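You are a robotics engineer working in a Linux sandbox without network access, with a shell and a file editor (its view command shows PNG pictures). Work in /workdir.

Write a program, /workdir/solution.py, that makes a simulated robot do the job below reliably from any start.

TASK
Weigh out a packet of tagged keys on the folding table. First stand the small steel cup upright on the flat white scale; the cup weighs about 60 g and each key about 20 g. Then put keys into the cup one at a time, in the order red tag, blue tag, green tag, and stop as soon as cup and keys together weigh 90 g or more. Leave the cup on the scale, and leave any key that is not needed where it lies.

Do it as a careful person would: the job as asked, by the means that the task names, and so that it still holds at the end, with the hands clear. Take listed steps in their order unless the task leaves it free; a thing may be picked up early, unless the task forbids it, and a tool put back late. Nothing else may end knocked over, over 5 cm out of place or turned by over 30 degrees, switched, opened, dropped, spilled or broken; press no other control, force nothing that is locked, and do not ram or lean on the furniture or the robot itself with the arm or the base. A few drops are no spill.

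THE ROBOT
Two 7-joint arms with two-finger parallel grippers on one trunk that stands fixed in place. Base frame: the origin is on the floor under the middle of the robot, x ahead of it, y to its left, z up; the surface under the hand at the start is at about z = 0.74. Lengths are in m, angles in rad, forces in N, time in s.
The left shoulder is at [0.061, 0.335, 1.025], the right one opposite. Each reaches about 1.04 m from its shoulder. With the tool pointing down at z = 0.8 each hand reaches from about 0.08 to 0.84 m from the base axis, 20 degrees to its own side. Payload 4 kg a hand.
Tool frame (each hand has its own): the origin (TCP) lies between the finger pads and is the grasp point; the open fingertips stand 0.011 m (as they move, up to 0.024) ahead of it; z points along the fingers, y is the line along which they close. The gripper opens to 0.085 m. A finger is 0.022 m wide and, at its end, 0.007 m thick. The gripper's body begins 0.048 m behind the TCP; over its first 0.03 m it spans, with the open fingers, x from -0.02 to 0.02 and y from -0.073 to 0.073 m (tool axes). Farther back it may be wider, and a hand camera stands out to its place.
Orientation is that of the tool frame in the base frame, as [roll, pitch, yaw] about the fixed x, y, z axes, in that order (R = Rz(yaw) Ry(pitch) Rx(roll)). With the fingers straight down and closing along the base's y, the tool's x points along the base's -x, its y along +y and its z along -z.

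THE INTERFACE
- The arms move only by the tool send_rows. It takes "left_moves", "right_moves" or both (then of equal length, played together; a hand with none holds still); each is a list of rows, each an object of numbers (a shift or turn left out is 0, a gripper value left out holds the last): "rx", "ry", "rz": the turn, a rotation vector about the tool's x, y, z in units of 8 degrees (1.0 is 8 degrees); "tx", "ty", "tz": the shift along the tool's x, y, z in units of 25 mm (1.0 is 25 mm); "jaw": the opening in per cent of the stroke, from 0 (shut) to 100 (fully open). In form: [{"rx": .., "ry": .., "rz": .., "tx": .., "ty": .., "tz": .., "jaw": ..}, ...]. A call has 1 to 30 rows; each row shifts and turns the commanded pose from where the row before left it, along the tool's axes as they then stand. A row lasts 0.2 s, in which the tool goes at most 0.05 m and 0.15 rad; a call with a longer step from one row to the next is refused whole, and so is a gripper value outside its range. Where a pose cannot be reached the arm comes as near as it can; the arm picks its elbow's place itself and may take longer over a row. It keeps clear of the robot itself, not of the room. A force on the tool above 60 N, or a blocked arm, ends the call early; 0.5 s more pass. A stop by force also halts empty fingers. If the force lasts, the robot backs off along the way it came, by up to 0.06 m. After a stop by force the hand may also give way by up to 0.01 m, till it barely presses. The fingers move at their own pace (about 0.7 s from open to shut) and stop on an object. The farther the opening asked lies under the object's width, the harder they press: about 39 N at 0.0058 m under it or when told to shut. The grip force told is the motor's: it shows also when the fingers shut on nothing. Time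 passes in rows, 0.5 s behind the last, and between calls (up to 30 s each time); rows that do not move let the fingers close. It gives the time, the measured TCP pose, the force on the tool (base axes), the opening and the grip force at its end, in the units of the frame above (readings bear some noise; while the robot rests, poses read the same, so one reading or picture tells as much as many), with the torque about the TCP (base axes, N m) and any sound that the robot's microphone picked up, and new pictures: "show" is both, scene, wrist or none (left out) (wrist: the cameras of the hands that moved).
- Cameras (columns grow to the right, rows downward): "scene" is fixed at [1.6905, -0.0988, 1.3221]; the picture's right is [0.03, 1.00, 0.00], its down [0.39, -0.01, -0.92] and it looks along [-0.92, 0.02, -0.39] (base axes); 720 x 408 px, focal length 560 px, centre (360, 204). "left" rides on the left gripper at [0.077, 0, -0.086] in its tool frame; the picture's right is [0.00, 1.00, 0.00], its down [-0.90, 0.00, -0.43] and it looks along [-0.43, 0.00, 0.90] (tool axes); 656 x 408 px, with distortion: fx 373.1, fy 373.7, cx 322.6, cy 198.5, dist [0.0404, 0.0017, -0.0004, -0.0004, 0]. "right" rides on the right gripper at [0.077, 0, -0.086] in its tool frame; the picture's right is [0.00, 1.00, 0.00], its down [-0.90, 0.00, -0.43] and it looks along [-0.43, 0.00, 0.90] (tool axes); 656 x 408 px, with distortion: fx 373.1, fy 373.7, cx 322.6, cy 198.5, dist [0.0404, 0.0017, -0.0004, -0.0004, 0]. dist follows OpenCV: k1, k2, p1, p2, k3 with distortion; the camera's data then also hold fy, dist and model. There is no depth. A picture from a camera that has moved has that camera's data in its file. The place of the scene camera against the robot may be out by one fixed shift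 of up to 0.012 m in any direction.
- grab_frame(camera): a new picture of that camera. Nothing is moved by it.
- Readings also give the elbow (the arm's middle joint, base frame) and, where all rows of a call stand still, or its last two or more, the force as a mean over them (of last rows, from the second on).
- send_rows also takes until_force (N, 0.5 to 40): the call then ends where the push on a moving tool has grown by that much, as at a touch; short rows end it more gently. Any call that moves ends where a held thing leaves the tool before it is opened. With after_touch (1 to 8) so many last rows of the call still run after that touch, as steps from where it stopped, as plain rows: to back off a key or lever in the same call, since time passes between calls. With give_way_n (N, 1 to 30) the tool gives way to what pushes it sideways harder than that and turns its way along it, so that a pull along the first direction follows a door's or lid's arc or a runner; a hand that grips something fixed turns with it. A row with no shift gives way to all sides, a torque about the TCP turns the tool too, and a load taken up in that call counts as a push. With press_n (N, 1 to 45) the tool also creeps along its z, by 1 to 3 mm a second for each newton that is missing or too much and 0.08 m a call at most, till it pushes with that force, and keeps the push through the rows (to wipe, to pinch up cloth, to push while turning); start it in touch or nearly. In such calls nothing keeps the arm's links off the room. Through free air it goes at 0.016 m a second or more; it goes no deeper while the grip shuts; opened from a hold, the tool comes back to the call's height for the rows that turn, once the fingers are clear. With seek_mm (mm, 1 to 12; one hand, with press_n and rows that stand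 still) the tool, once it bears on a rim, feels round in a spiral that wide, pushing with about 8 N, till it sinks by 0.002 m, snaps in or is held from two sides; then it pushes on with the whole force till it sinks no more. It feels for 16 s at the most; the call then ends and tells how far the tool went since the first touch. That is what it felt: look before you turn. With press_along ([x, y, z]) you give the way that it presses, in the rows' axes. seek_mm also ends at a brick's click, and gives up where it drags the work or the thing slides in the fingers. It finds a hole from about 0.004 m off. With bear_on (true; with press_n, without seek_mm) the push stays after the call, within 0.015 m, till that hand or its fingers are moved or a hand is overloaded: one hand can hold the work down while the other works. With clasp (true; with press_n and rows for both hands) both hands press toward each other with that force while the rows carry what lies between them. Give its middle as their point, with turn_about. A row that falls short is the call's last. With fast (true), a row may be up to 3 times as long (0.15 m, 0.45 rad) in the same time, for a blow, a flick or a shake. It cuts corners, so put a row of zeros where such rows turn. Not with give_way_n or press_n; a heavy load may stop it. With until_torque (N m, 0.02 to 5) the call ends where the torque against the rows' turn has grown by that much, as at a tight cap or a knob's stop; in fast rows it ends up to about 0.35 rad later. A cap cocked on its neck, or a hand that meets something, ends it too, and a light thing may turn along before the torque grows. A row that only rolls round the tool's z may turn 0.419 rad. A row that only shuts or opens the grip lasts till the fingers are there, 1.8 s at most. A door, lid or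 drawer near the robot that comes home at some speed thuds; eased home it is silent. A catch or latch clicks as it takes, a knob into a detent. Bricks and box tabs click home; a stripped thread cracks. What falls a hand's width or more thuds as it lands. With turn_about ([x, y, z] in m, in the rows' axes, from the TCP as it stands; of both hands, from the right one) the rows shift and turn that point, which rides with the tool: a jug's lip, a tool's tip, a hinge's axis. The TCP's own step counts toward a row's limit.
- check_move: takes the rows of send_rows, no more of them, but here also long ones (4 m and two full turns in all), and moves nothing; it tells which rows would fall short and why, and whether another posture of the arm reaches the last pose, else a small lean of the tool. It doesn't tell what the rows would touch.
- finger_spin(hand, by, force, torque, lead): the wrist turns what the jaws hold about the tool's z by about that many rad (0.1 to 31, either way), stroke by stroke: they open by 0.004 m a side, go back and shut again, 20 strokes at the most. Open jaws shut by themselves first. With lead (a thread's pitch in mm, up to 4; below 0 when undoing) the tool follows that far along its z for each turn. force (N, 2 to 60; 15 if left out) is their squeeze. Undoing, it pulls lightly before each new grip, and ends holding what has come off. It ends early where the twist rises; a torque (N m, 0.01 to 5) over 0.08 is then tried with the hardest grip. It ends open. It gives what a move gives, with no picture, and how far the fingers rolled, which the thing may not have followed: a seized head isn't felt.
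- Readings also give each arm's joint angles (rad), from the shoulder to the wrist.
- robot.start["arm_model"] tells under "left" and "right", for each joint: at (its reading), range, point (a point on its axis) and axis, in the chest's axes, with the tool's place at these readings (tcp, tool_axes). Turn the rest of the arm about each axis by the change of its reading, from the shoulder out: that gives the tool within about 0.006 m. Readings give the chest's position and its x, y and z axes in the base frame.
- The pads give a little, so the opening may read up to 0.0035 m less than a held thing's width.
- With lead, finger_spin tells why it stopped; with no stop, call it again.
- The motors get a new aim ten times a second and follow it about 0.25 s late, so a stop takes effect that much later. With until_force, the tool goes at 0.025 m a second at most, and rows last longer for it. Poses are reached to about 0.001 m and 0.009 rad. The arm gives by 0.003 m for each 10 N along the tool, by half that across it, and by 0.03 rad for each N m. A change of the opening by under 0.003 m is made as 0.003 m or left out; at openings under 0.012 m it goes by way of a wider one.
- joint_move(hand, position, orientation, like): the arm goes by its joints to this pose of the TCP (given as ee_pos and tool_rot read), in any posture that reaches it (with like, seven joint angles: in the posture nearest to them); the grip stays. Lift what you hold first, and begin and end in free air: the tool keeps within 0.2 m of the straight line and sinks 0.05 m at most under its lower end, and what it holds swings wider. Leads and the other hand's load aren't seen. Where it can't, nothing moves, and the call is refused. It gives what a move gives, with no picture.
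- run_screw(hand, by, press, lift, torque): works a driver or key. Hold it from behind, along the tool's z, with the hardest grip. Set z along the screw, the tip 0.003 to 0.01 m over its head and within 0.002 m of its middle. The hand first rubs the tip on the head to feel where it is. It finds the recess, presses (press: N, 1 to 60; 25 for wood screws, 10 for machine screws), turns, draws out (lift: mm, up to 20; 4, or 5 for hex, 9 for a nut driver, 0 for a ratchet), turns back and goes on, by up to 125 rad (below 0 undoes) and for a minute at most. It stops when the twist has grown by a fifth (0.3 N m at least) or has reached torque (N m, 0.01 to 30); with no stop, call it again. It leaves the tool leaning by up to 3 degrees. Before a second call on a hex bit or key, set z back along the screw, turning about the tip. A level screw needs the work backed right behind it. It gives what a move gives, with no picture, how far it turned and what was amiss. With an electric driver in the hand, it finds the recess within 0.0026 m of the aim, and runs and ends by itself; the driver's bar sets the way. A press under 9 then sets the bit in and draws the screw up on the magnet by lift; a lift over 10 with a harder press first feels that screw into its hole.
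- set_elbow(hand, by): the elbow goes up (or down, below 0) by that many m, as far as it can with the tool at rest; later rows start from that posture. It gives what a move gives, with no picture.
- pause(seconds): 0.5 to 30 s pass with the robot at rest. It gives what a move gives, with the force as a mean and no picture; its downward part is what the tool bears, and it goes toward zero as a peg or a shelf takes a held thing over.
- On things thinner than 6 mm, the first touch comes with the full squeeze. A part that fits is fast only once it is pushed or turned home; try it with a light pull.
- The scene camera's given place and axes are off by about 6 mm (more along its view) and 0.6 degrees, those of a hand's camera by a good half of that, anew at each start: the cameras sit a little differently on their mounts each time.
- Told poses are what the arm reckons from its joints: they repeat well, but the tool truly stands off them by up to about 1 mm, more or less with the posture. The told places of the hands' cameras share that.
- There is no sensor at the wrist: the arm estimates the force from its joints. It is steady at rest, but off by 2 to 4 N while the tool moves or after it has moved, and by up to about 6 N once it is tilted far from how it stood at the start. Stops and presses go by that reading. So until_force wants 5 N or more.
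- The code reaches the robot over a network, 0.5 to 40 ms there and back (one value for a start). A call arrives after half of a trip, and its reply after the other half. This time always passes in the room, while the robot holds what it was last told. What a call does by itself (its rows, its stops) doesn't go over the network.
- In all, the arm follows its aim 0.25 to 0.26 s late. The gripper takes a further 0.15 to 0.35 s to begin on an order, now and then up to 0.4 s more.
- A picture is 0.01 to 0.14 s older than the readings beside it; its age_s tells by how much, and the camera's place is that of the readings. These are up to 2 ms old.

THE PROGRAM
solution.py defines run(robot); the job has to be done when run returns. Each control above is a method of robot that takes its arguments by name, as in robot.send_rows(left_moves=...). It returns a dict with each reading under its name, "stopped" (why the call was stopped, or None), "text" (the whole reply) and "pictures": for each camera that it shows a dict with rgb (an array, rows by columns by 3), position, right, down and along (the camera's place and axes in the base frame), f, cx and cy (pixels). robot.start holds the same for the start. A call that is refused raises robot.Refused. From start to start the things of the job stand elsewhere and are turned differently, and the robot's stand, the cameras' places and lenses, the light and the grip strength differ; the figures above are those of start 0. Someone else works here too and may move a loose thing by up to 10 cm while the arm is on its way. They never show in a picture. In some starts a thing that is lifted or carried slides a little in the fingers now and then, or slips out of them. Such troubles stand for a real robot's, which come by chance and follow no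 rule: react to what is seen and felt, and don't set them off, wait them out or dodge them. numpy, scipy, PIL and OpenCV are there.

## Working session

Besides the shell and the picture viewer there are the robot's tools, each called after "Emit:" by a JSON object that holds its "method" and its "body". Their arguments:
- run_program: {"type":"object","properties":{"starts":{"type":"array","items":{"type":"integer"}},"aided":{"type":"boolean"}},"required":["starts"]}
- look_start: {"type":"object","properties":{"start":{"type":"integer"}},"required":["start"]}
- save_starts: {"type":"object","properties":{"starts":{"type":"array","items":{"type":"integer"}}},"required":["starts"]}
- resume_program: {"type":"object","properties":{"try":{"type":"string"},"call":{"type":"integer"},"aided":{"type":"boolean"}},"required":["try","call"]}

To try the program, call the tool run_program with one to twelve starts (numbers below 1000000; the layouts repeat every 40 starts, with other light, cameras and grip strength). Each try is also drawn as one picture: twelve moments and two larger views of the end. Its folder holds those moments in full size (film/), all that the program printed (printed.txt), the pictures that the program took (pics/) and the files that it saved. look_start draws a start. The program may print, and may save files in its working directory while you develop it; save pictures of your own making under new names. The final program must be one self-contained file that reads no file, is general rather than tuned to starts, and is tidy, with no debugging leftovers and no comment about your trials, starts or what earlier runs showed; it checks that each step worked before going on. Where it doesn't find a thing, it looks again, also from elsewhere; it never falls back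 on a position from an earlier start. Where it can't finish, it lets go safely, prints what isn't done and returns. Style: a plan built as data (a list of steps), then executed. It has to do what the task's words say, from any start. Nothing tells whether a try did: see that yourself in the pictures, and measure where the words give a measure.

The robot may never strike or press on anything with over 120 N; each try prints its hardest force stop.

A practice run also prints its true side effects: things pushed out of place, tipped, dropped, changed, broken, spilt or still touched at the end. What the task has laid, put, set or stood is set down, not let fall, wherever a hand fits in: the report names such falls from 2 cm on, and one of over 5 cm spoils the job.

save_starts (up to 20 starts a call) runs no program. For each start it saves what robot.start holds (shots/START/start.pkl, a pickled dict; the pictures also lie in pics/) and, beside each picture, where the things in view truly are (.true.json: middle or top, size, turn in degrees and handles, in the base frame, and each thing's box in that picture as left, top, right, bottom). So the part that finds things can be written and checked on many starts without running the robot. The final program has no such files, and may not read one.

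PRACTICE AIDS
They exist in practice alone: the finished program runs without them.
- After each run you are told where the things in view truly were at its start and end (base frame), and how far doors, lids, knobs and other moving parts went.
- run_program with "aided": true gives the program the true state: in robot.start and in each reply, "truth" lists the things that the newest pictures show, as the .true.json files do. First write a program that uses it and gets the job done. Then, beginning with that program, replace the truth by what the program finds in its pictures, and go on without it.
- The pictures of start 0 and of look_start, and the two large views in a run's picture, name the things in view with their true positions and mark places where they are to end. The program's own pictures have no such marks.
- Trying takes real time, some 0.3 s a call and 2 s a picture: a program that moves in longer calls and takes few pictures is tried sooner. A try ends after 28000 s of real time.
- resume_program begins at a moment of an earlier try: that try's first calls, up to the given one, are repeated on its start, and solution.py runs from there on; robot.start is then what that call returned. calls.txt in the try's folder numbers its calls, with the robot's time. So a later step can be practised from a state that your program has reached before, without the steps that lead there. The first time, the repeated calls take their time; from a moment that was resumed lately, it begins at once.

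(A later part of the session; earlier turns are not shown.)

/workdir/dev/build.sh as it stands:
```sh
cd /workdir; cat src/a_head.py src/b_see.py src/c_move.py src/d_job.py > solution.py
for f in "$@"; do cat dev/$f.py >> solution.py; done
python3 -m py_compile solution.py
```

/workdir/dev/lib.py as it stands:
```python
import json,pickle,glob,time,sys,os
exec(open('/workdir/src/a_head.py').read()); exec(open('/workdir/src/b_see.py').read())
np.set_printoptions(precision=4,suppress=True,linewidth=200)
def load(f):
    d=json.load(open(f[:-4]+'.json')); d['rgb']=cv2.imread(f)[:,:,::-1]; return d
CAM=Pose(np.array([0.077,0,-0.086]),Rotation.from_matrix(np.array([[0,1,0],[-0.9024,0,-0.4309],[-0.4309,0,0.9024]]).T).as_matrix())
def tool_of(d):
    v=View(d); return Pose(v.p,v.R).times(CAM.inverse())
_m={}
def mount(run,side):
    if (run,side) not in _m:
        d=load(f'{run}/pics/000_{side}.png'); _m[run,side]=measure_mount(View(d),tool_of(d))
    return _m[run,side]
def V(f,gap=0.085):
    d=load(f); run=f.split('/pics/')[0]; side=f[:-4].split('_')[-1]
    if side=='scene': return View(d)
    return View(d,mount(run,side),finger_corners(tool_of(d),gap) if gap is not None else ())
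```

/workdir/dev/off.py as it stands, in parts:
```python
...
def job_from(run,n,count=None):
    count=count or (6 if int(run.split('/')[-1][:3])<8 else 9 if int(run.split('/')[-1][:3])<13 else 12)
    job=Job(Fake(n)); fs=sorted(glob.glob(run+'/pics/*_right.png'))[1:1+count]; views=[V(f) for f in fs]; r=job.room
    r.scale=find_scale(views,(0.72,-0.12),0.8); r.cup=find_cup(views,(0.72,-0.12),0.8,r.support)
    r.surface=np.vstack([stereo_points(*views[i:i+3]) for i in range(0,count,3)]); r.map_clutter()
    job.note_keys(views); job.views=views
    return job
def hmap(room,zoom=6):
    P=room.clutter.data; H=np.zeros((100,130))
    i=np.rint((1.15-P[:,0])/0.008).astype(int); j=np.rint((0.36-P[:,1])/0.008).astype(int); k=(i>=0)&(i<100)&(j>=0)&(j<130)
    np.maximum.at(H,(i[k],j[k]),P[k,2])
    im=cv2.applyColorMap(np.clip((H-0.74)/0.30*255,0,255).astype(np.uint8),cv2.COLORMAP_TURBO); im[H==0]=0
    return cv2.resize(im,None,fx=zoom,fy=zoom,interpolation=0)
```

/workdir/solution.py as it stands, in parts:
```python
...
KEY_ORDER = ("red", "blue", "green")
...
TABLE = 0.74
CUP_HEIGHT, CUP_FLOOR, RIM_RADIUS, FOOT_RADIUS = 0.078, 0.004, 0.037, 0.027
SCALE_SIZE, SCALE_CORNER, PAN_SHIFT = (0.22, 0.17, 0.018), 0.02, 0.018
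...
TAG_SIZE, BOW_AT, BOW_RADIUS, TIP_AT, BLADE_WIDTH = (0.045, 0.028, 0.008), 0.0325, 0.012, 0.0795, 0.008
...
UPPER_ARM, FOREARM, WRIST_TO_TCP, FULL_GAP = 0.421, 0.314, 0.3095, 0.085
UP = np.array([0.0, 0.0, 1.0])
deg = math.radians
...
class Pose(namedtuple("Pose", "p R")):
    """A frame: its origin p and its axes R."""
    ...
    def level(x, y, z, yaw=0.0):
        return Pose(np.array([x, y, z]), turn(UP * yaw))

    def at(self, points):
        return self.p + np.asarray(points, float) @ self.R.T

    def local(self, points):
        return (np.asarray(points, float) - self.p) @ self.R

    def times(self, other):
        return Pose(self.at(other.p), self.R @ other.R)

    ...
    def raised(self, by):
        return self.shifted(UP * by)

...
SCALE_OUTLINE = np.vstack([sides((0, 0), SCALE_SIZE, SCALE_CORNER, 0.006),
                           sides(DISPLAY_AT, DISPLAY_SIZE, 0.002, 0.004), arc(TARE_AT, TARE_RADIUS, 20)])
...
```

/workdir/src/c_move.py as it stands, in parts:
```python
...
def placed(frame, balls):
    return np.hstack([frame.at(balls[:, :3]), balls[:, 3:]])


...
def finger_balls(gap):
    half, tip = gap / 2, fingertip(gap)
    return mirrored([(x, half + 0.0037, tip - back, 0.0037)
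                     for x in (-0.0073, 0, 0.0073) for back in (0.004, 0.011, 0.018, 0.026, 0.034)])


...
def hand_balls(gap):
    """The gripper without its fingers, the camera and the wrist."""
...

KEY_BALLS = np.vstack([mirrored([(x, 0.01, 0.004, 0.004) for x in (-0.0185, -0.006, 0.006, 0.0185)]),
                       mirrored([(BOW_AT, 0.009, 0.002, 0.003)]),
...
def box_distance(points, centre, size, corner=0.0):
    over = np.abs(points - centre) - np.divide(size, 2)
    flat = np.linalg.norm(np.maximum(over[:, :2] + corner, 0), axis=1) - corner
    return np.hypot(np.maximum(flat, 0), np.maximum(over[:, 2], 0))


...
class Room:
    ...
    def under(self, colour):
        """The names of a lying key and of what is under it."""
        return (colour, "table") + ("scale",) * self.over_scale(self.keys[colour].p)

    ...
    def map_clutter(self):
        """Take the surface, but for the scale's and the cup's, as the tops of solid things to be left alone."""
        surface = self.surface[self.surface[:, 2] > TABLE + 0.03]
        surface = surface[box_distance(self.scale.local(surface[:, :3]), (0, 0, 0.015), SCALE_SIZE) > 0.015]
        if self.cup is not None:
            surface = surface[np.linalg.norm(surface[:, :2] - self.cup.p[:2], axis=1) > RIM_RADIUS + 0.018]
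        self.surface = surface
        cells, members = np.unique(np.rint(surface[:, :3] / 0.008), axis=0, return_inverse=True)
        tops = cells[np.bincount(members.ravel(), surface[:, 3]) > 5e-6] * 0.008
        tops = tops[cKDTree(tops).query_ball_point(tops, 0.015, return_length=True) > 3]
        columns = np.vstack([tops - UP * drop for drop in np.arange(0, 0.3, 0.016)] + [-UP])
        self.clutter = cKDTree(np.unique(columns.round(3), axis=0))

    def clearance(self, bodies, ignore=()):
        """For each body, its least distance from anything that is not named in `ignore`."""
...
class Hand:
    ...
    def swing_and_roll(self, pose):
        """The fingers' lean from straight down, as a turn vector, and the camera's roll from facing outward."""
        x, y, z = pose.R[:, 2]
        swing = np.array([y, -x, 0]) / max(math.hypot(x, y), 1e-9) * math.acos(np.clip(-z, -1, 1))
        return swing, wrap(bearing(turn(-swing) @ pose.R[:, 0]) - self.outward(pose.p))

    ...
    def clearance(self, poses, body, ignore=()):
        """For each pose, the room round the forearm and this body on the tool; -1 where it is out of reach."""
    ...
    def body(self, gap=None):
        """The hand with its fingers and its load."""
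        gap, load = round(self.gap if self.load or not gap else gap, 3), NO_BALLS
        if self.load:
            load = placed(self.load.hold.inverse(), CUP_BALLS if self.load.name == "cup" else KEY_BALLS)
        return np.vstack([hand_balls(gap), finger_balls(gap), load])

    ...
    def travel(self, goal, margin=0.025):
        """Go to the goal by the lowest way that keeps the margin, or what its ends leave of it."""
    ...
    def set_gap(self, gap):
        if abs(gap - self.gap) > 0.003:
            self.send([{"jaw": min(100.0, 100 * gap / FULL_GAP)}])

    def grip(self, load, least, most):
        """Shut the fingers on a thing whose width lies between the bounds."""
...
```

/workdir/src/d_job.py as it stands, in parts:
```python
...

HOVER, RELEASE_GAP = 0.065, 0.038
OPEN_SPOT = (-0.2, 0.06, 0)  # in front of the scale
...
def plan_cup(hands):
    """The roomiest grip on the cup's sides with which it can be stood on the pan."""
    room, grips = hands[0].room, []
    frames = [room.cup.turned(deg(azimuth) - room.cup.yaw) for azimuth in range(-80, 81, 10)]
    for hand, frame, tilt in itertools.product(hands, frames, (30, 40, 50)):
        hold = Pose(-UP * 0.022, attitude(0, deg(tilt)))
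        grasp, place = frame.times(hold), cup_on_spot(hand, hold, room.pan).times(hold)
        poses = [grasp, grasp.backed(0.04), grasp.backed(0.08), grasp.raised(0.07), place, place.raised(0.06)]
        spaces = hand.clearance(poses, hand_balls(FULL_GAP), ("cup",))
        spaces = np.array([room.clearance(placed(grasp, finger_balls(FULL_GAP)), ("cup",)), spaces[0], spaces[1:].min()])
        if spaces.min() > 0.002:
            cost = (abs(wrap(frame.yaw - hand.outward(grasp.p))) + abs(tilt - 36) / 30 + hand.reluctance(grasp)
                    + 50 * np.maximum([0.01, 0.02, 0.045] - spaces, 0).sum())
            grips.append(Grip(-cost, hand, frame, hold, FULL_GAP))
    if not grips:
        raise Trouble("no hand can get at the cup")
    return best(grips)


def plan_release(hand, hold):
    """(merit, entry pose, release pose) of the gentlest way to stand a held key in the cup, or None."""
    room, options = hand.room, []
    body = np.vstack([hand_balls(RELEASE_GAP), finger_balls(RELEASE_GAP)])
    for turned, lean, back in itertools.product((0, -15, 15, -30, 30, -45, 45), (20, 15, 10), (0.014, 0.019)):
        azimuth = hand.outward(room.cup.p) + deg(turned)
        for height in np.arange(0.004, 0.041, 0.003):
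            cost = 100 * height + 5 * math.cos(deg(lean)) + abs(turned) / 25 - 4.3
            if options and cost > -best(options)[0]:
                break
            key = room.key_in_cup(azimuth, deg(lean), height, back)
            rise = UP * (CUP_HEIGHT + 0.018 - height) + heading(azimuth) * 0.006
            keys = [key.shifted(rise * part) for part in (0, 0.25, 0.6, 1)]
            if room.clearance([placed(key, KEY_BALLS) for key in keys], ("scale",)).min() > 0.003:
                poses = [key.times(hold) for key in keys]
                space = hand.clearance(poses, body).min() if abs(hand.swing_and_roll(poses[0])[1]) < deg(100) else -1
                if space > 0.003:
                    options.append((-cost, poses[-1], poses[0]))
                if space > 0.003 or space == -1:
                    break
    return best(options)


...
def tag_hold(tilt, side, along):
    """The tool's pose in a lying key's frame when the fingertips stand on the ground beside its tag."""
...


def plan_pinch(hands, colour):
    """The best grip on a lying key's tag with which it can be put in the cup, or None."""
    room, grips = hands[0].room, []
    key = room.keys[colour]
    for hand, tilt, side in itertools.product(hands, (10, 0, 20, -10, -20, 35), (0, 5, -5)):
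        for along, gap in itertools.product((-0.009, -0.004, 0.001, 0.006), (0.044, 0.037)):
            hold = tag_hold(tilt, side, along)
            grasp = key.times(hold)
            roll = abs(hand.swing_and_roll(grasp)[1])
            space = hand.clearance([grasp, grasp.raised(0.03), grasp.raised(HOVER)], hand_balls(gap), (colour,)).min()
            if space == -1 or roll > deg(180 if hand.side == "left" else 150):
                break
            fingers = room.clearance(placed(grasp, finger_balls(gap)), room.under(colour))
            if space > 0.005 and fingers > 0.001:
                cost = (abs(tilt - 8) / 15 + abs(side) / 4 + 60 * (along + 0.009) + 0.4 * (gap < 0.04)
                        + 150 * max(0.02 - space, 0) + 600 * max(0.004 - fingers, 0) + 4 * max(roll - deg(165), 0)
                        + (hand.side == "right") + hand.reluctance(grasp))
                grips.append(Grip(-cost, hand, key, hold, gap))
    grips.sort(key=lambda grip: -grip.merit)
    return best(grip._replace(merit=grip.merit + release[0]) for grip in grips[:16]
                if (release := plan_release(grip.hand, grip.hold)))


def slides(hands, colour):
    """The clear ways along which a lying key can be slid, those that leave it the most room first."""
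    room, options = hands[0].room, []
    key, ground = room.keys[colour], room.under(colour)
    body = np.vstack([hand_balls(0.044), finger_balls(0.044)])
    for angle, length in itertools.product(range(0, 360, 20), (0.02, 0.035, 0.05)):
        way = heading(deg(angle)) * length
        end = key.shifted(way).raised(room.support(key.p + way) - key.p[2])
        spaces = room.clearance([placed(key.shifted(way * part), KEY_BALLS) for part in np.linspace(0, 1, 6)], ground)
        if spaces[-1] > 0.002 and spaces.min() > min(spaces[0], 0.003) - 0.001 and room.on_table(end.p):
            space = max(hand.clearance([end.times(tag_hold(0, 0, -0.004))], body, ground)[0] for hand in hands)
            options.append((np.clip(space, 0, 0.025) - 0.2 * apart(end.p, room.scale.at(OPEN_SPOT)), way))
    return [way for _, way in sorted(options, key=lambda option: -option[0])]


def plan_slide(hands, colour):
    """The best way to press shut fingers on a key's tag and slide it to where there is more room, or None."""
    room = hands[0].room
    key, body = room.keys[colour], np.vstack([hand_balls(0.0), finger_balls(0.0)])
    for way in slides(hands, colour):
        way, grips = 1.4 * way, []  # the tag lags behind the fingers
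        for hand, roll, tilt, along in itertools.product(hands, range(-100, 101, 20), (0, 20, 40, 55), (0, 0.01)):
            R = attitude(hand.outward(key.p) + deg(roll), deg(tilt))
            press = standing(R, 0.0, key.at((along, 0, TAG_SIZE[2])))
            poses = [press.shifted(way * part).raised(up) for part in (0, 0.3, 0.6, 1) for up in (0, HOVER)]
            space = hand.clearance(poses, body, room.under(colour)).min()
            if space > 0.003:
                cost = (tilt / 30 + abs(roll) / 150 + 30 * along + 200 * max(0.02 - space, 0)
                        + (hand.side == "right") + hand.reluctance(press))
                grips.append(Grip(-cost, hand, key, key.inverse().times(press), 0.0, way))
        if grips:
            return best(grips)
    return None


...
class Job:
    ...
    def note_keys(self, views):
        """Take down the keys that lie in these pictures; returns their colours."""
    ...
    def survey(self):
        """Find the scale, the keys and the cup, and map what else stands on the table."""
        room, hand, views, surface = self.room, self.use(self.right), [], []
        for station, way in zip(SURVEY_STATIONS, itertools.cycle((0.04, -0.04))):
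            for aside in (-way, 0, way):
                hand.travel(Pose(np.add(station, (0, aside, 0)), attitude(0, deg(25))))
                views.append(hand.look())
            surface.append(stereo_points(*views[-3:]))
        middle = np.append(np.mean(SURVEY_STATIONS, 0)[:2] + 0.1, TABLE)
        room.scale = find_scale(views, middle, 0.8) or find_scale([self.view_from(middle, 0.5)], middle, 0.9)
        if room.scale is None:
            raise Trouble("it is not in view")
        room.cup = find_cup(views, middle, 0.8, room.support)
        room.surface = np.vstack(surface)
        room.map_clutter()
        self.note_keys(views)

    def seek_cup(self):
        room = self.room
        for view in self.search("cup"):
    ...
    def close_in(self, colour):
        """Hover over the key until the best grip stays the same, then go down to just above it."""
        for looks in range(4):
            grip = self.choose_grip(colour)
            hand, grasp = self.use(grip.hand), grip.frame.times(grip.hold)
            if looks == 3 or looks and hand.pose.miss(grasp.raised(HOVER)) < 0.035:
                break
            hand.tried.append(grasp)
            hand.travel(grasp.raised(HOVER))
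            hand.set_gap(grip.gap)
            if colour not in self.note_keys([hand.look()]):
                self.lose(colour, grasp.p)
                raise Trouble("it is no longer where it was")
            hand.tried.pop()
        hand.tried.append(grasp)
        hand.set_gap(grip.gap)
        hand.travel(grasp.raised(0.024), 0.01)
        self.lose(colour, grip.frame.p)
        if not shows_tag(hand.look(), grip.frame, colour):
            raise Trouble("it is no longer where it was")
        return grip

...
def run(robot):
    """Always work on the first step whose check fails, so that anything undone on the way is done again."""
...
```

```bash
cd /workdir && cp -r src src_v3 && python3 - <<'E'
import re
p='src/d_job.py'; s=open(p).read()
s=s.replace("HOVER, RELEASE_GAP = 0.065, 0.038","HOVER, PINCH_GAP, TIGHT_GAP, RELEASE_GAP = 0.065, 0.044, 0.037, 0.038")
s=s.replace("(-0.009, -0.004, 0.001, 0.006), (0.044, 0.037))","(-0.009, -0.004, 0.001, 0.006), (PINCH_GAP, TIGHT_GAP))")
s=s.replace("""                cost = (abs(tilt - 8) / 15 + abs(side) / 4 + 60 * (along + 0.009) + 0.4 * (gap < 0.04)
                        + 150 * max(0.02 - space, 0) + 600 * max(0.004 - fingers, 0) + 4 * max(roll - deg(165), 0)
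""","""                cost = (abs(tilt - 8) / 15 + abs(side) / 4 + 60 * (along + 0.009) + 0.4 * (gap == TIGHT_GAP)
                        + 150 * max(0.02 - space, 0) + 1500 * max(0.004 - fingers, 0) + 4 * max(roll - deg(165), 0)
""")
s=s.replace("""    body = np.vstack([hand_balls(RELEASE_GAP), finger_balls(RELEASE_GAP)])
    for turned""","""    for turned""")
s=s.replace("""                space = hand.clearance(poses, body).min() if abs(hand.swing_and_roll(poses[0])[1]) < deg(100) else -1
""","""                twisted = abs(hand.swing_and_roll(poses[0])[1]) > deg(100)
                space = -1 if twisted else hand.clearance(poses, gripper_balls(RELEASE_GAP)).min()
""")
s=s.replace("""    body = np.vstack([hand_balls(0.044), finger_balls(0.044)])
""","")
s=s.replace("""            space = max(hand.clearance([end.times(tag_hold(0, 0, -0.004))], body, ground)[0] for hand in hands)
""","""            grasp = end.times(tag_hold(0, 0, -0.004))
            space = max(hand.clearance([grasp], gripper_balls(PINCH_GAP), ground)[0] for hand in hands)
""")
s=s.replace("""    key, body = room.keys[colour], np.vstack([hand_balls(0.0), finger_balls(0.0)])
""","""    key = room.keys[colour]
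""")
s=s.replace("""            space = hand.clearance(poses, body, room.under(colour)).min()
            if space > 0.003:
""","""            space = hand.clearance(poses, gripper_balls(0.0), room.under(colour)).min()
            if space > 0.003 and hand.clearance([press.raised(HOVER)], gripper_balls(PINCH_GAP))[0] > 0.003:
""")
s=s.replace("""            hand.travel(grasp.raised(HOVER))
            hand.set_gap(grip.gap)
""","""            hand.travel(grasp.raised(HOVER))
            hand.set_gap(grip.gap or PINCH_GAP)
""")
open(p,'w').write(s)
p='src/c_move.py'; s=open(p).read()
s=s.replace('''KEY_BALLS = np.vstack''','''def gripper_balls(gap):
    return np.vstack([hand_balls(gap), finger_balls(gap)])


KEY_BALLS = np.vstack''',1)
s=s.replace("np.vstack([hand_balls(gap), finger_balls(gap), load])","np.vstack([gripper_balls(gap), load])")
open(p,'w').write(s)
E
sh dev/build.sh; cat dev/t19.py; awk 'length>120{print FILENAME": "FNR": "length}' solution.py
```

```text
exec(open('/workdir/dev/off.py').read())
# coverage: random key poses, simulated slides
from multiprocessing import Pool
def one(run):
    n=int(run.split('start')[-1]); job=job_from(run,n); r=job.room; rng=np.random.default_rng(n); out=[]
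    r.cup=Pose.level(*(r.pan+UP*CUP_HEIGHT)); base=dict(r.keys); res=Counter(); tmax=0
    for i in range(N):
        r.keys=dict(base); c='red' if i%2 else 'blue'; r.packed={}
        if c=='blue': r.keys.pop('red'); r.packed={'red':-0.4}
        while True:
            if MODE=='move':
                p=base[c].p+heading(rng.uniform(0,7))*rng.uniform(0.04,0.1)
            else: p=r.scale.at((rng.uniform(-0.3,0.1),rng.uniform(-0.1,0.2),0))
            k=Pose.level(p[0],p[1],r.support(p),rng.uniform(-3.14,3.14)); r.keys[c]=k
            if r.clearance(placed(k,KEY_BALLS),r.under(c))>-0.002 and r.scale.local(p)[1]<0.215: break
        k0=k; hist=''
        for j in range(7):
            t=time.time(); g=plan_pinch(job.hands,c) or plan_slide(job.hands,c); tmax=max(tmax,time.time()-t)
            if g is None: hist+='X'; break
            if g.slide is None: hist+='p'; break
            hist+='s'; k=r.keys[c].shifted(g.slide/1.4); r.keys[c]=k.raised(r.support(k.p)-k.p[2])
        res[hist]+=1
        if hist[-1]!='p': out.append(f"   {c} {r.scale.local(k0.p)[:2].round(3)} yaw {math.degrees(k0.yaw):.0f} {hist} end {r.scale.local(r.keys[c].p)[:2].round(3)}")
    return '\n'.join([f"{run} pan {r.pan.round(2)} {dict(res)} tmax {tmax:.1f}"]+out)
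MODE,N=sys.argv[1],int(sys.argv[2])
if __name__=='__main__':
    cv2.setNumThreads(1)
    with Pool(2) as p:
        for o in p.imap(one,sys.argv[3:]): print(o,flush=True)
solution.py: 565: 121
solution.py: 662: 121
solution.py: 815: 121
```

```bash
cd /workdir && cat dev/off.py; ls runs | tr '\n' ' '; sed -n '565p;662p;815p' solution.py
```

```text
exec(open('/workdir/dev/lib.py').read()); exec(open('/workdir/src/c_move.py').read()); exec(open('/workdir/src/d_job.py').read())
class Fake:
    def __init__(s,n): s.start=pickle.load(open(f'/workdir/shots/{n%40}/start.pkl','rb'))
def job_from(run,n,count=None):
    count=count or (6 if int(run.split('/')[-1][:3])<8 else 9 if int(run.split('/')[-1][:3])<13 else 12)
    job=Job(Fake(n)); fs=sorted(glob.glob(run+'/pics/*_right.png'))[1:1+count]; views=[V(f) for f in fs]; r=job.room
    r.scale=find_scale(views,(0.72,-0.12),0.8); r.cup=find_cup(views,(0.72,-0.12),0.8,r.support)
    r.surface=np.vstack([stereo_points(*views[i:i+3]) for i in range(0,count,3)]); r.map_clutter()
    job.note_keys(views); job.views=views
    return job
def hmap(room,zoom=6):
    P=room.clutter.data; H=np.zeros((100,130))
    i=np.rint((1.15-P[:,0])/0.008).astype(int); j=np.rint((0.36-P[:,1])/0.008).astype(int); k=(i>=0)&(i<100)&(j>=0)&(j<130)
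    np.maximum.at(H,(i[k],j[k]),P[k,2])
    im=cv2.applyColorMap(np.clip((H-0.74)/0.30*255,0,255).astype(np.uint8),cv2.COLORMAP_TURBO); im[H==0]=0
    return cv2.resize(im,None,fx=zoom,fy=zoom,interpolation=0)
003_start2 004_start0 005_start0 006_start0 007_start1 007_start10 007_start11 007_start12 007_start2 007_start3 007_start4 007_start5 007_start6 007_start7 007_start8 007_start9 008_start1 008_start12 008_start2 008_start8 009_start13 009_start14 009_start15 009_start16 009_start17 009_start18 009_start19 009_start20 009_start21 009_start22 009_start23 009_start24 010_start25 010_start26 010_start27 010_start28 010_start29 010_start30 010_start31 010_start32 010_start33 010_start34 010_start35 010_start36 011_start30 012_start37 012_start38 013_start3 013_start39 013_start4 013_start5 013_start7 013_start9 014_start44 014_start45 014_start50 014_start51 014_start52 014_start63         """The frame of a key that leans toward `azimuth`, its tip `height` over the cup's floor, `back` off its axis."""
        """Elbow and wrist for this tool pose, or None unless the elbow can be up and the wrist between the shoulders."""
        spaces = np.array([room.clearance(placed(grasp, finger_balls(FULL_GAP)), ("cup",)), spaces[0], spaces[1:].min()])
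```

```bash
cd /workdir && python3 - <<'E'
p='src/c_move.py'; s=open(p).read()
s=s.replace('''"""The frame of a key that leans toward `azimuth`, its tip `height` over the cup's floor, `back` off its axis."""''','''"""The frame of a key that leans toward `azimuth`, its tip `height` over the floor and `back` off centre."""''')
s=s.replace('''"""Elbow and wrist for this tool pose, or None unless the elbow can be up and the wrist between the shoulders."""''','''"""Elbow and wrist for a tool pose; None unless the elbow can be up and the wrist between the shoulders."""''')
open(p,'w').write(s)
p='src/d_job.py'; s=open(p).read()
s=s.replace('''        spaces = hand.clearance(poses, hand_balls(FULL_GAP), ("cup",))
        spaces = np.array([room.clearance(placed(grasp, finger_balls(FULL_GAP)), ("cup",)), spaces[0], spaces[1:].min()])
''','''        at_cup, *on_the_way = hand.clearance(poses, hand_balls(FULL_GAP), ("cup",))
        spaces = np.array([room.clearance(placed(grasp, finger_balls(FULL_GAP)), ("cup",)), at_cup, min(on_the_way)])
''')
open(p,'w').write(s)
E
sh dev/build.sh; awk 'length>120{print FILENAME": "FNR": "length}' solution.py
cat > dev/t23.py <<'E'
exec(open('/workdir/dev/off.py').read())
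from multiprocessing import Pool
def one(run):
    n=int(run.split('start')[-1]); job=job_from(run,n); r=job.room
    c=plan_cup(job.hands)
    r.cup=Pose.level(*(r.pan+UP*CUP_HEIGHT)); o=f"{run} cup {c.hand.side} {c.merit:.1f}"
    for col in KEY_ORDER:
        if col not in r.keys: o+=f" {col} MISSING"; continue
        g=plan_pinch(job.hands,col); o+=f" | {col} "+("none" if g is None else f"{g.hand.side} {g.merit:.1f} {g.gap}")
        r.keys.pop(col); r.packed[col]=-0.4
    return o
if __name__=='__main__':
    cv2.setNumThreads(1)
    with Pool(2) as p:
        for o in p.imap(one,sys.argv[1:]): print(o,flush=True)
E
python3 dev/t23.py runs/008* runs/009* runs/010* runs/012* runs/013* runs/014*
```

```text
runs/008_start1 cup right -1.1 | red right -1.9 0.044 | blue right -2.2 0.044 | green left -2.9 0.044
runs/008_start12 cup right -1.2 | red left -1.2 0.044 | blue left -2.9 0.044 | green left -3.3 0.044
runs/008_start2 cup right -1.1 | red left -1.2 0.044 | blue left -2.4 0.044 | green left -2.9 0.044
runs/008_start8 cup right -1.1 | red left -4.6 0.044 | blue left -3.4 0.044 | green left -2.9 0.044
runs/009_start13 cup left -1.1 | red left -3.7 0.044 | blue left -2.8 0.044 | green left -2.9 0.044
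runs/009_start14 cup right -1.1 | red left -1.9 0.044 | blue left -2.4 0.044 | green left -2.9 0.044
runs/009_start15 cup right -1.1 | red left -2.4 0.044 | blue left -3.4 0.044 | green left -2.9 0.044
runs/009_start16 cup left -0.9 | red left -0.9 0.044 | blue left -2.4 0.044 | green left -2.9 0.044
runs/009_start17 cup right -1.1 | red right -3.2 0.037 | blue left -2.8 0.044 | green left -2.9 0.044
runs/009_start18 cup right -1.1 | red left -2.4 0.044 | blue left -2.8 0.044 | green left -3.3 0.044
runs/009_start19 cup left -0.9 | red left -3.7 0.044 | blue left -2.4 0.044 | green left -2.9 0.044
runs/009_start20 cup right -1.2 | red left -0.9 0.044 | blue left -2.4 0.044 | green left -2.9 0.044
runs/009_start21 cup right -1.1 | red right -1.9 0.044 | blue left -2.4 0.044 | green left -2.9 0.044
runs/009_start22 cup right -1.2 | red left -0.9 0.044 | blue left -2.4 0.044 | green left -2.9 0.044
runs/009_start23 cup right -1.1 | red right -3.3 0.044 | blue left -4.1 0.044 | green left -3.3 0.044
runs/009_start24 cup right -1.1 | red right -4.1 0.044 | blue left -2.8 0.044 | green left -3.3 0.044
runs/010_start25 cup right -1.3 | red left -0.9 0.044 | blue right -2.8 0.044 | green left -2.9 0.044
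runs/010_start26 cup right -1.1 | red right -1.9 0.044 | blue left -2.8 0.044 | green left -3.3 0.044
runs/010_start27 cup right -1.0 | red left -0.9 0.044 | blue right -2.2 0.044 | green left -2.9 0.044
runs/010_start28 cup right -1.1 | red left -1.3 0.044 | blue left -2.4 0.044 | green left -2.9 0.044
runs/010_start29 cup right -1.0 | red left -3.3 0.037 | blue left -4.5 0.044 | green left -2.9 0.044
runs/010_start30 cup right -1.1 | red left -2.3 0.037 | blue left -2.4 0.044 | green left -2.9 0.044
runs/010_start31 cup right -1.1 | red left -2.5 0.044 | blue left -2.4 0.044 | green left -2.9 0.044
runs/010_start32 cup right -1.0 | red left -1.3 0.044 | blue left -2.4 0.044 | green left -2.9 0.044
runs/010_start33 cup right -1.5 | red left -2.5 0.044 | blue left -3.8 0.044 | green left -2.9 0.044
runs/010_start34 cup right -1.1 | red right -4.5 0.044 | blue right -2.2 0.044 | green left -3.3 0.044
runs/010_start35 cup left -0.9 | red left -0.9 0.044 | blue left -2.4 0.044 | green left -2.9 0.044
runs/010_start36 cup right -1.3 | red left -0.9 0.044 | blue left -2.4 0.044 | green left -3.3 0.044
runs/012_start37 cup left -1.0 | red left -2.0 0.044 | blue left -2.4 0.044 | green left -2.9 0.044
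runs/012_start38 cup right -1.0 | red left -2.1 0.044 | blue left -2.4 0.044 | green left -2.9 0.044
runs/013_start3 cup right -1.1 | red right -1.9 0.044 | blue left -2.4 0.044 | green left -2.9 0.044
runs/013_start39 cup right -1.1 | red right -1.9 0.044 | blue left -2.4 0.044 | green left -2.9 0.044
runs/013_start4 cup right -1.2 | red left -0.9 0.044 | blue left -2.4 0.044 | green left -2.9 0.044
runs/013_start5 cup right -1.1 | red left -1.7 0.044 | blue left -7.8 0.044 | green left -2.9 0.044
runs/013_start7 cup right -1.1 | red left -2.0 0.044 | blue left -3.4 0.044 | green left -3.3 0.044
runs/013_start9 cup right -1.1 | red right -1.9 0.044 | blue left -3.4 0.044 | green left -2.9 0.044
runs/014_start44 cup right -1.3 | red left -0.9 0.044 | blue left -2.4 0.044 | green left -2.9 0.044
runs/014_start45 cup right -1.1 | red left -1.5 0.044 | blue right -3.4 0.044 | green left -2.9 0.044
runs/014_start50 cup right -1.1 | red left -2.7 0.044 | blue left -4.7 0.044 | green left -2.9 0.044
runs/014_start51 cup left -0.9 | red left -2.1 0.044 | blue left -2.4 0.044 | green left -2.9 0.044
runs/014_start52 cup right -1.2 | red left -1.2 0.044 | blue left -2.8 0.044 | green left -3.3 0.044
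runs/014_start63 cup right -1.0 | red right -3.7 0.044 | blue left -4.1 0.044 | green left -3.3 0.044
```

```bash
cd /workdir && grep -n -E "plan|raised" runs/013_start5/log.txt | cut -c1-200; cat > dev/t24.py <<'E'
exec(open('/workdir/dev/off.py').read())
ims=[]
for run in sys.argv[1:]:
    n=int(run.split('start')[-1]); job=job_from(run,n); r=job.room
    print({c:(k.p.round(3),round(math.degrees(k.yaw))) for c,k in r.keys.items()}, r.scale.p)
    im=hmap(r)
    for c,k in r.keys.items():
        for b in placed(k,KEY_BALLS):
            cv2.circle(im,(int((0.36-b[1])/0.008*6),int((1.15-b[0])/0.008*6)),3,{'red':(0,0,255),'blue':(255,100,0),'green':(0,255,0)}[c],-1)
    ims.append(im)
cv2.imwrite('view/m1.png',np.hstack(ims))
E
python3 dev/t24.py runs/013_start5 runs/014_start45
```

```text
28:plan right -1.13 [ 0.8009 -0.2951  0.8042] hold [-0.    -0.    -0.022] [ 0.5    0.    -0.866] az -50 gap 0.085 roll -53 slide None
46:plan left -1.73 [ 0.6615 -0.086   0.7657] hold [-0.0125  0.      0.0257] [ 0.1736 -0.     -0.9848] az -97 gap 0.044 roll 118 slide None
50:plan left -2.42 [ 0.6606 -0.0917  0.7671] hold [-0.0125 -0.0017  0.0271] [ 0.1736  0.0858 -0.9811] az -72 gap 0.044 roll 117 slide None
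53:    close_in raised it is no longer where it was
58:plan left -0.93 [ 0.5578 -0.0759  0.7657] hold [-0.0125  0.      0.0257] [ 0.1736 -0.     -0.9848] az -66 gap 0.044 roll 154 slide None
61:plan left -0.93 [ 0.5587 -0.075   0.7657] hold [-0.0125  0.      0.0257] [ 0.1736 -0.     -0.9848] az -66 gap 0.044 roll 154 slide None
79:plan left -0.93 [ 0.6293 -0.013   0.7657] hold [-0.0125  0.      0.0257] [ 0.1736 -0.     -0.9848] az -131 gap 0.044 roll 81 slide None
82:    close_in raised it is no longer where it was
87:plan left -0.93 [ 0.6295 -0.0132  0.7657] hold [-0.0125  0.      0.0257] [ 0.1736 -0.     -0.9848] az -131 gap 0.044 roll 81 slide None
90:    close_in raised it is no longer where it was
95:plan left -0.93 [ 0.6287 -0.0136  0.7657] hold [-0.0125  0.      0.0257] [ 0.1736 -0.     -0.9848] az -131 gap 0.044 roll 81 slide None
98:plan left -2.43 [ 0.6289 -0.013   0.7657] hold [-0.0125  0.      0.0257] [ 0.1736 -0.     -0.9848] az -130 gap 0.037 roll 82 slide None
117:plan left -6.89 [0.7359 0.0814 0.7671] hold [0.0025 0.0017 0.0271] [ 0.1736 -0.0858 -0.9811] az 40 gap 0.044 roll -93 slide None
120:plan left -7.04 [0.7354 0.0815 0.7671] hold [0.0025 0.0017 0.0271] [ 0.1736 -0.0858 -0.9811] az 41 gap 0.044 roll -92 slide None
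136:plan right -4.19 [ 0.6806 -0.1056  0.7647] hold [0.001  0.     0.0247] [ 0.  0. -1.] az 0 gap 0.044 roll -15 slide None
140:plan right -4.29 [ 0.6812 -0.1044  0.7647] hold [0.001  0.     0.0247] [ 0.  0. -1.] az 0 gap 0.044 roll -14 slide None
{'red': (array([ 0.66 , -0.099,  0.74 ]), -97), 'blue': (array([0.736, 0.082, 0.74 ]), 67), 'green': (array([ 0.57 , -0.016,  0.74 ]), -179)} [ 0.8188 -0.0658  0.758 ]
{'red': (array([ 0.661, -0.103,  0.74 ]), -97), 'blue': (array([0.743, 0.078, 0.74 ]), 67), 'green': (array([ 0.575, -0.02 ,  0.74 ]), 180)} [ 0.8211 -0.0715  0.758 ]
```

View /workdir/view/m1.png

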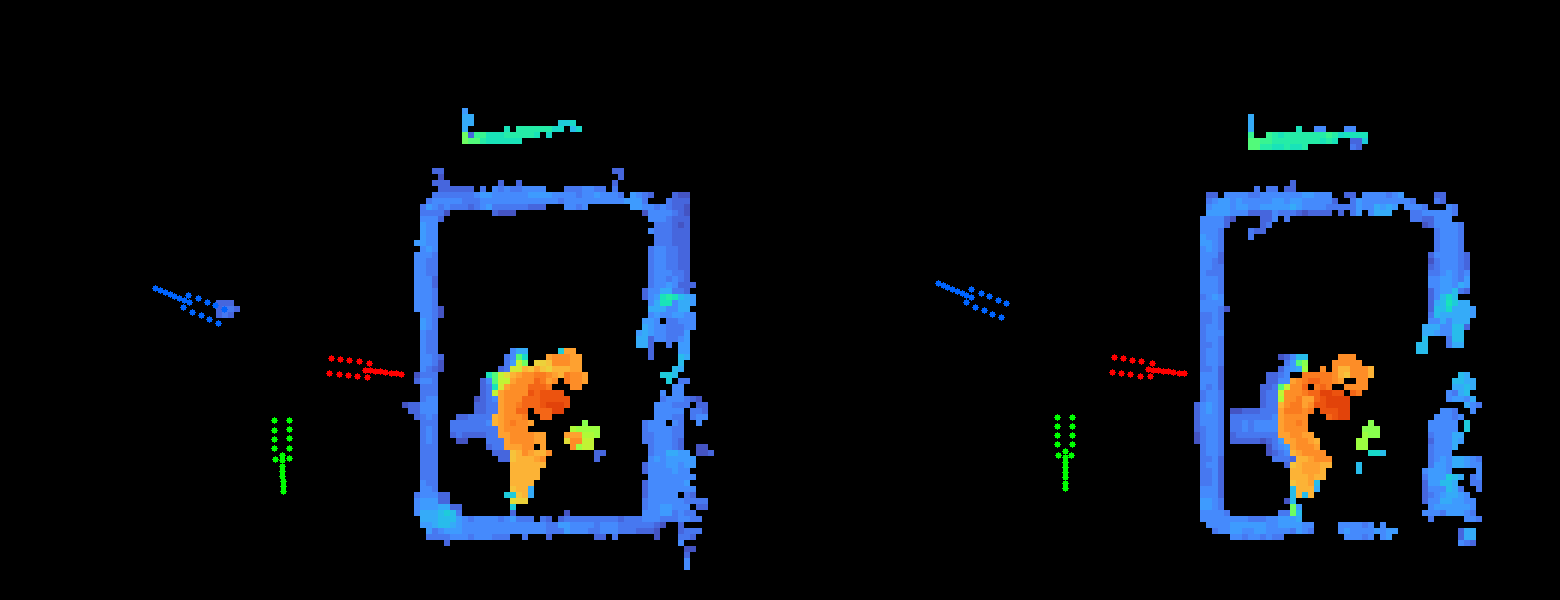

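```bash
cd /workdir && python3 - <<'E'
p='src/c_move.py'; s=open(p).read()
s=s.replace('''        """Take the surface, but for the scale's and the cup's, as the tops of solid things to be left alone."""
        surface = self.surface[self.surface[:, 2] > TABLE + 0.03]
        surface = surface[box_distance(self.scale.local(surface[:, :3]), (0, 0, 0.015), SCALE_SIZE) > 0.015]
''','''        """Take the surface, but for that of the scale, the keys and the cup, as the tops of things to be left alone."""
        surface = self.surface[self.surface[:, 2] > TABLE + 0.03]
        surface = surface[box_distance(self.scale.local(surface[:, :3]), (0, 0, 0.015), SCALE_SIZE) > 0.015]
        for key in self.keys.values():
            surface = surface[box_distance(key.local(surface[:, :3]), (0, 0, 0.035), TAG_SIZE) > 0.015]
''')
open(p,'w').write(s)
p='src/d_job.py'; s=open(p).read()
s=s.replace('''        room.surface = np.vstack(surface)
        room.map_clutter()
        self.note_keys(views)
''','''        self.note_keys(views)
        room.surface = np.vstack(surface)
        room.map_clutter()
''')
open(p,'w').write(s)
p='dev/off.py'; s=open(p).read()
s=s.replace("r.map_clutter()\n    job.note_keys(views);","job.note_keys(views); r.map_clutter()\n    pass;")
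open(p,'w').write(s)
E
sh dev/build.sh; awk 'length>120{print FILENAME": "FNR": "length}' solution.py
cat > dev/t25.py <<'E'
exec(open('/workdir/dev/off.py').read())
from multiprocessing import Pool
def one(run):
    n=int(run.split('start')[-1]); job=job_from(run,n); r=job.room
    im=hmap(r,3)
    for c,k in r.keys.items():
        for b in placed(k,KEY_BALLS):
            cv2.circle(im,(int((0.36-b[1])/0.008*3),int((1.15-b[0])/0.008*3)),1,{'red':(0,0,255),'blue':(255,255,255),'green':(0,255,0)}[c],-1)
    for b in r.scale.at(SCALE_OUTLINE[:,:3]): cv2.circle(im,(int((0.36-b[1])/0.008*3),int((1.15-b[0])/0.008*3)),0,(200,200,200),-1)
    im=im[:270,30:330].copy(); cv2.putText(im,run[5:],(2,14),0,0.5,(0,255,255),1); im[-1]=im[:,-1]=90
    return im
if __name__=='__main__':
    cv2.setNumThreads(1)
    with Pool(2) as p: ims=p.map(one,sys.argv[1:])
    while len(ims)%6: ims.append(ims[0]*0)
    cv2.imwrite('view/m1.png',np.vstack([np.hstack(ims[i:i+6]) for i in range(0,len(ims),6)]))
E
python3 dev/t25.py runs/013* runs/014* runs/010*
```

```text
(no output)
```

View /workdir/view/m1.png

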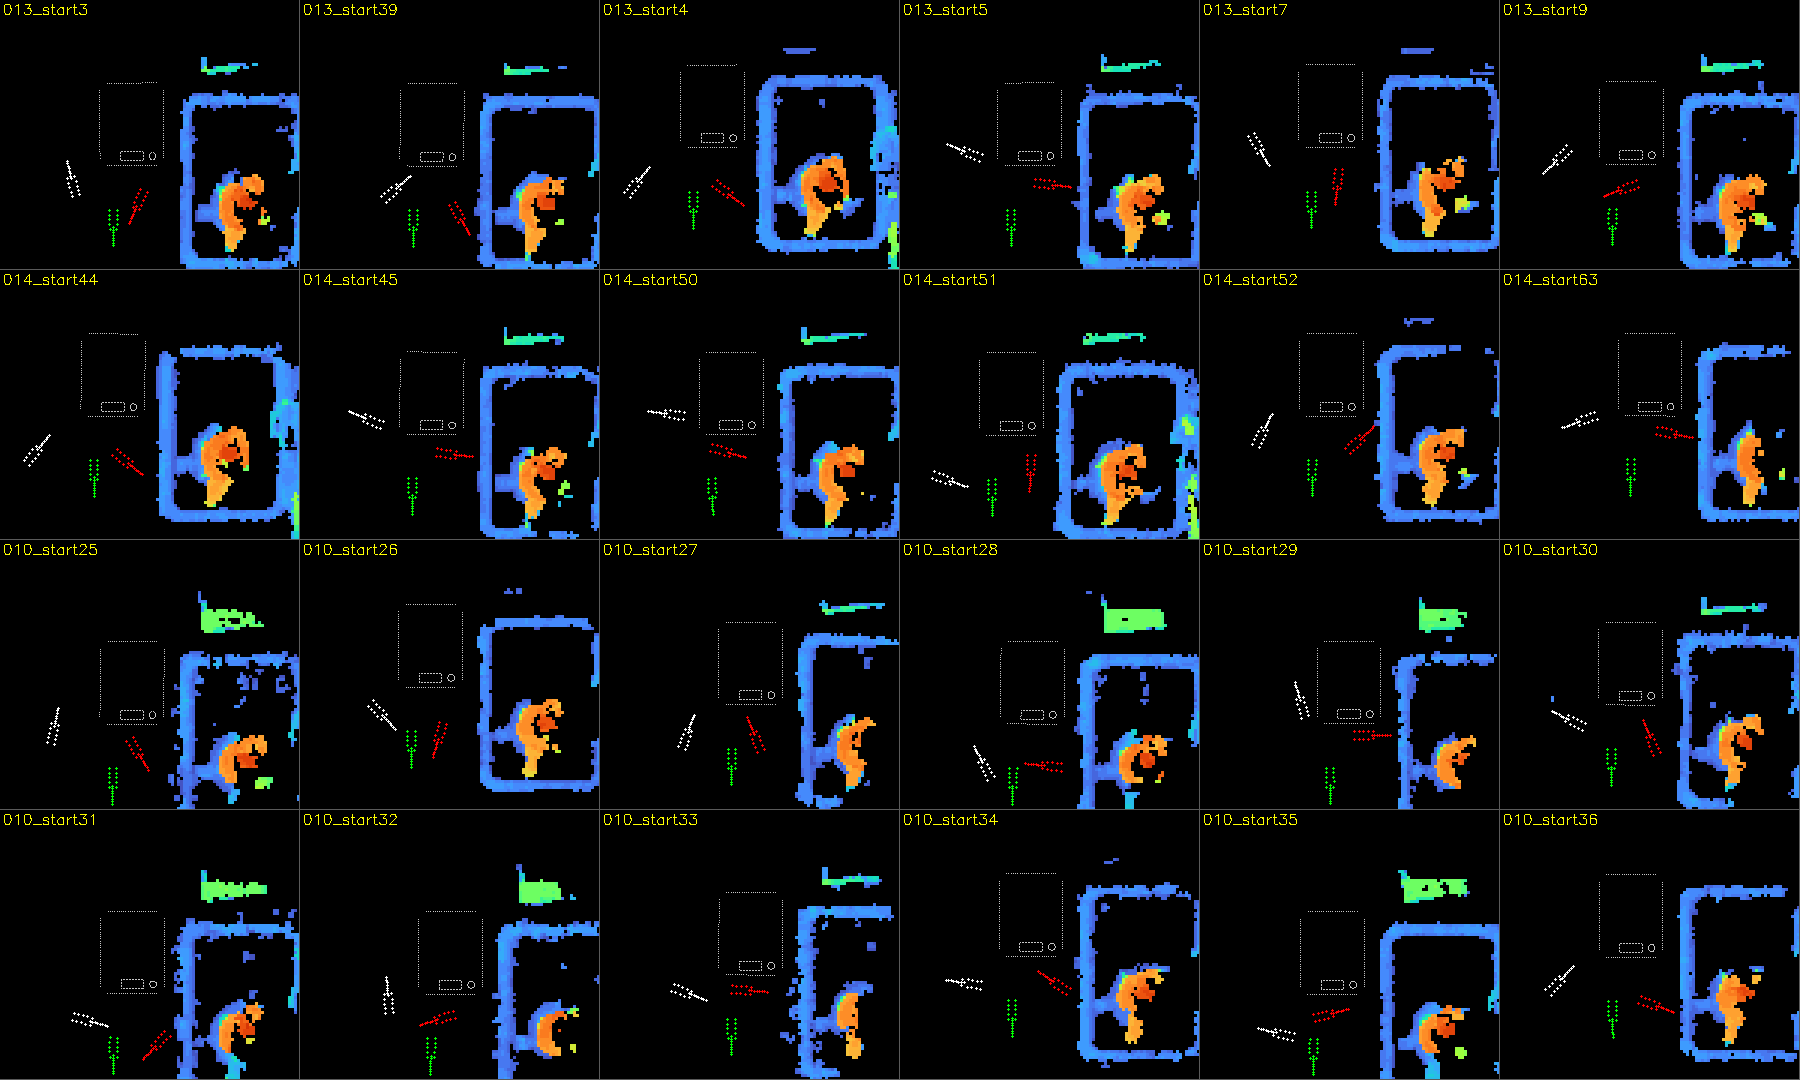

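```bash
cd /workdir && sh dev/build.sh debug
```

```text
(no output)
```

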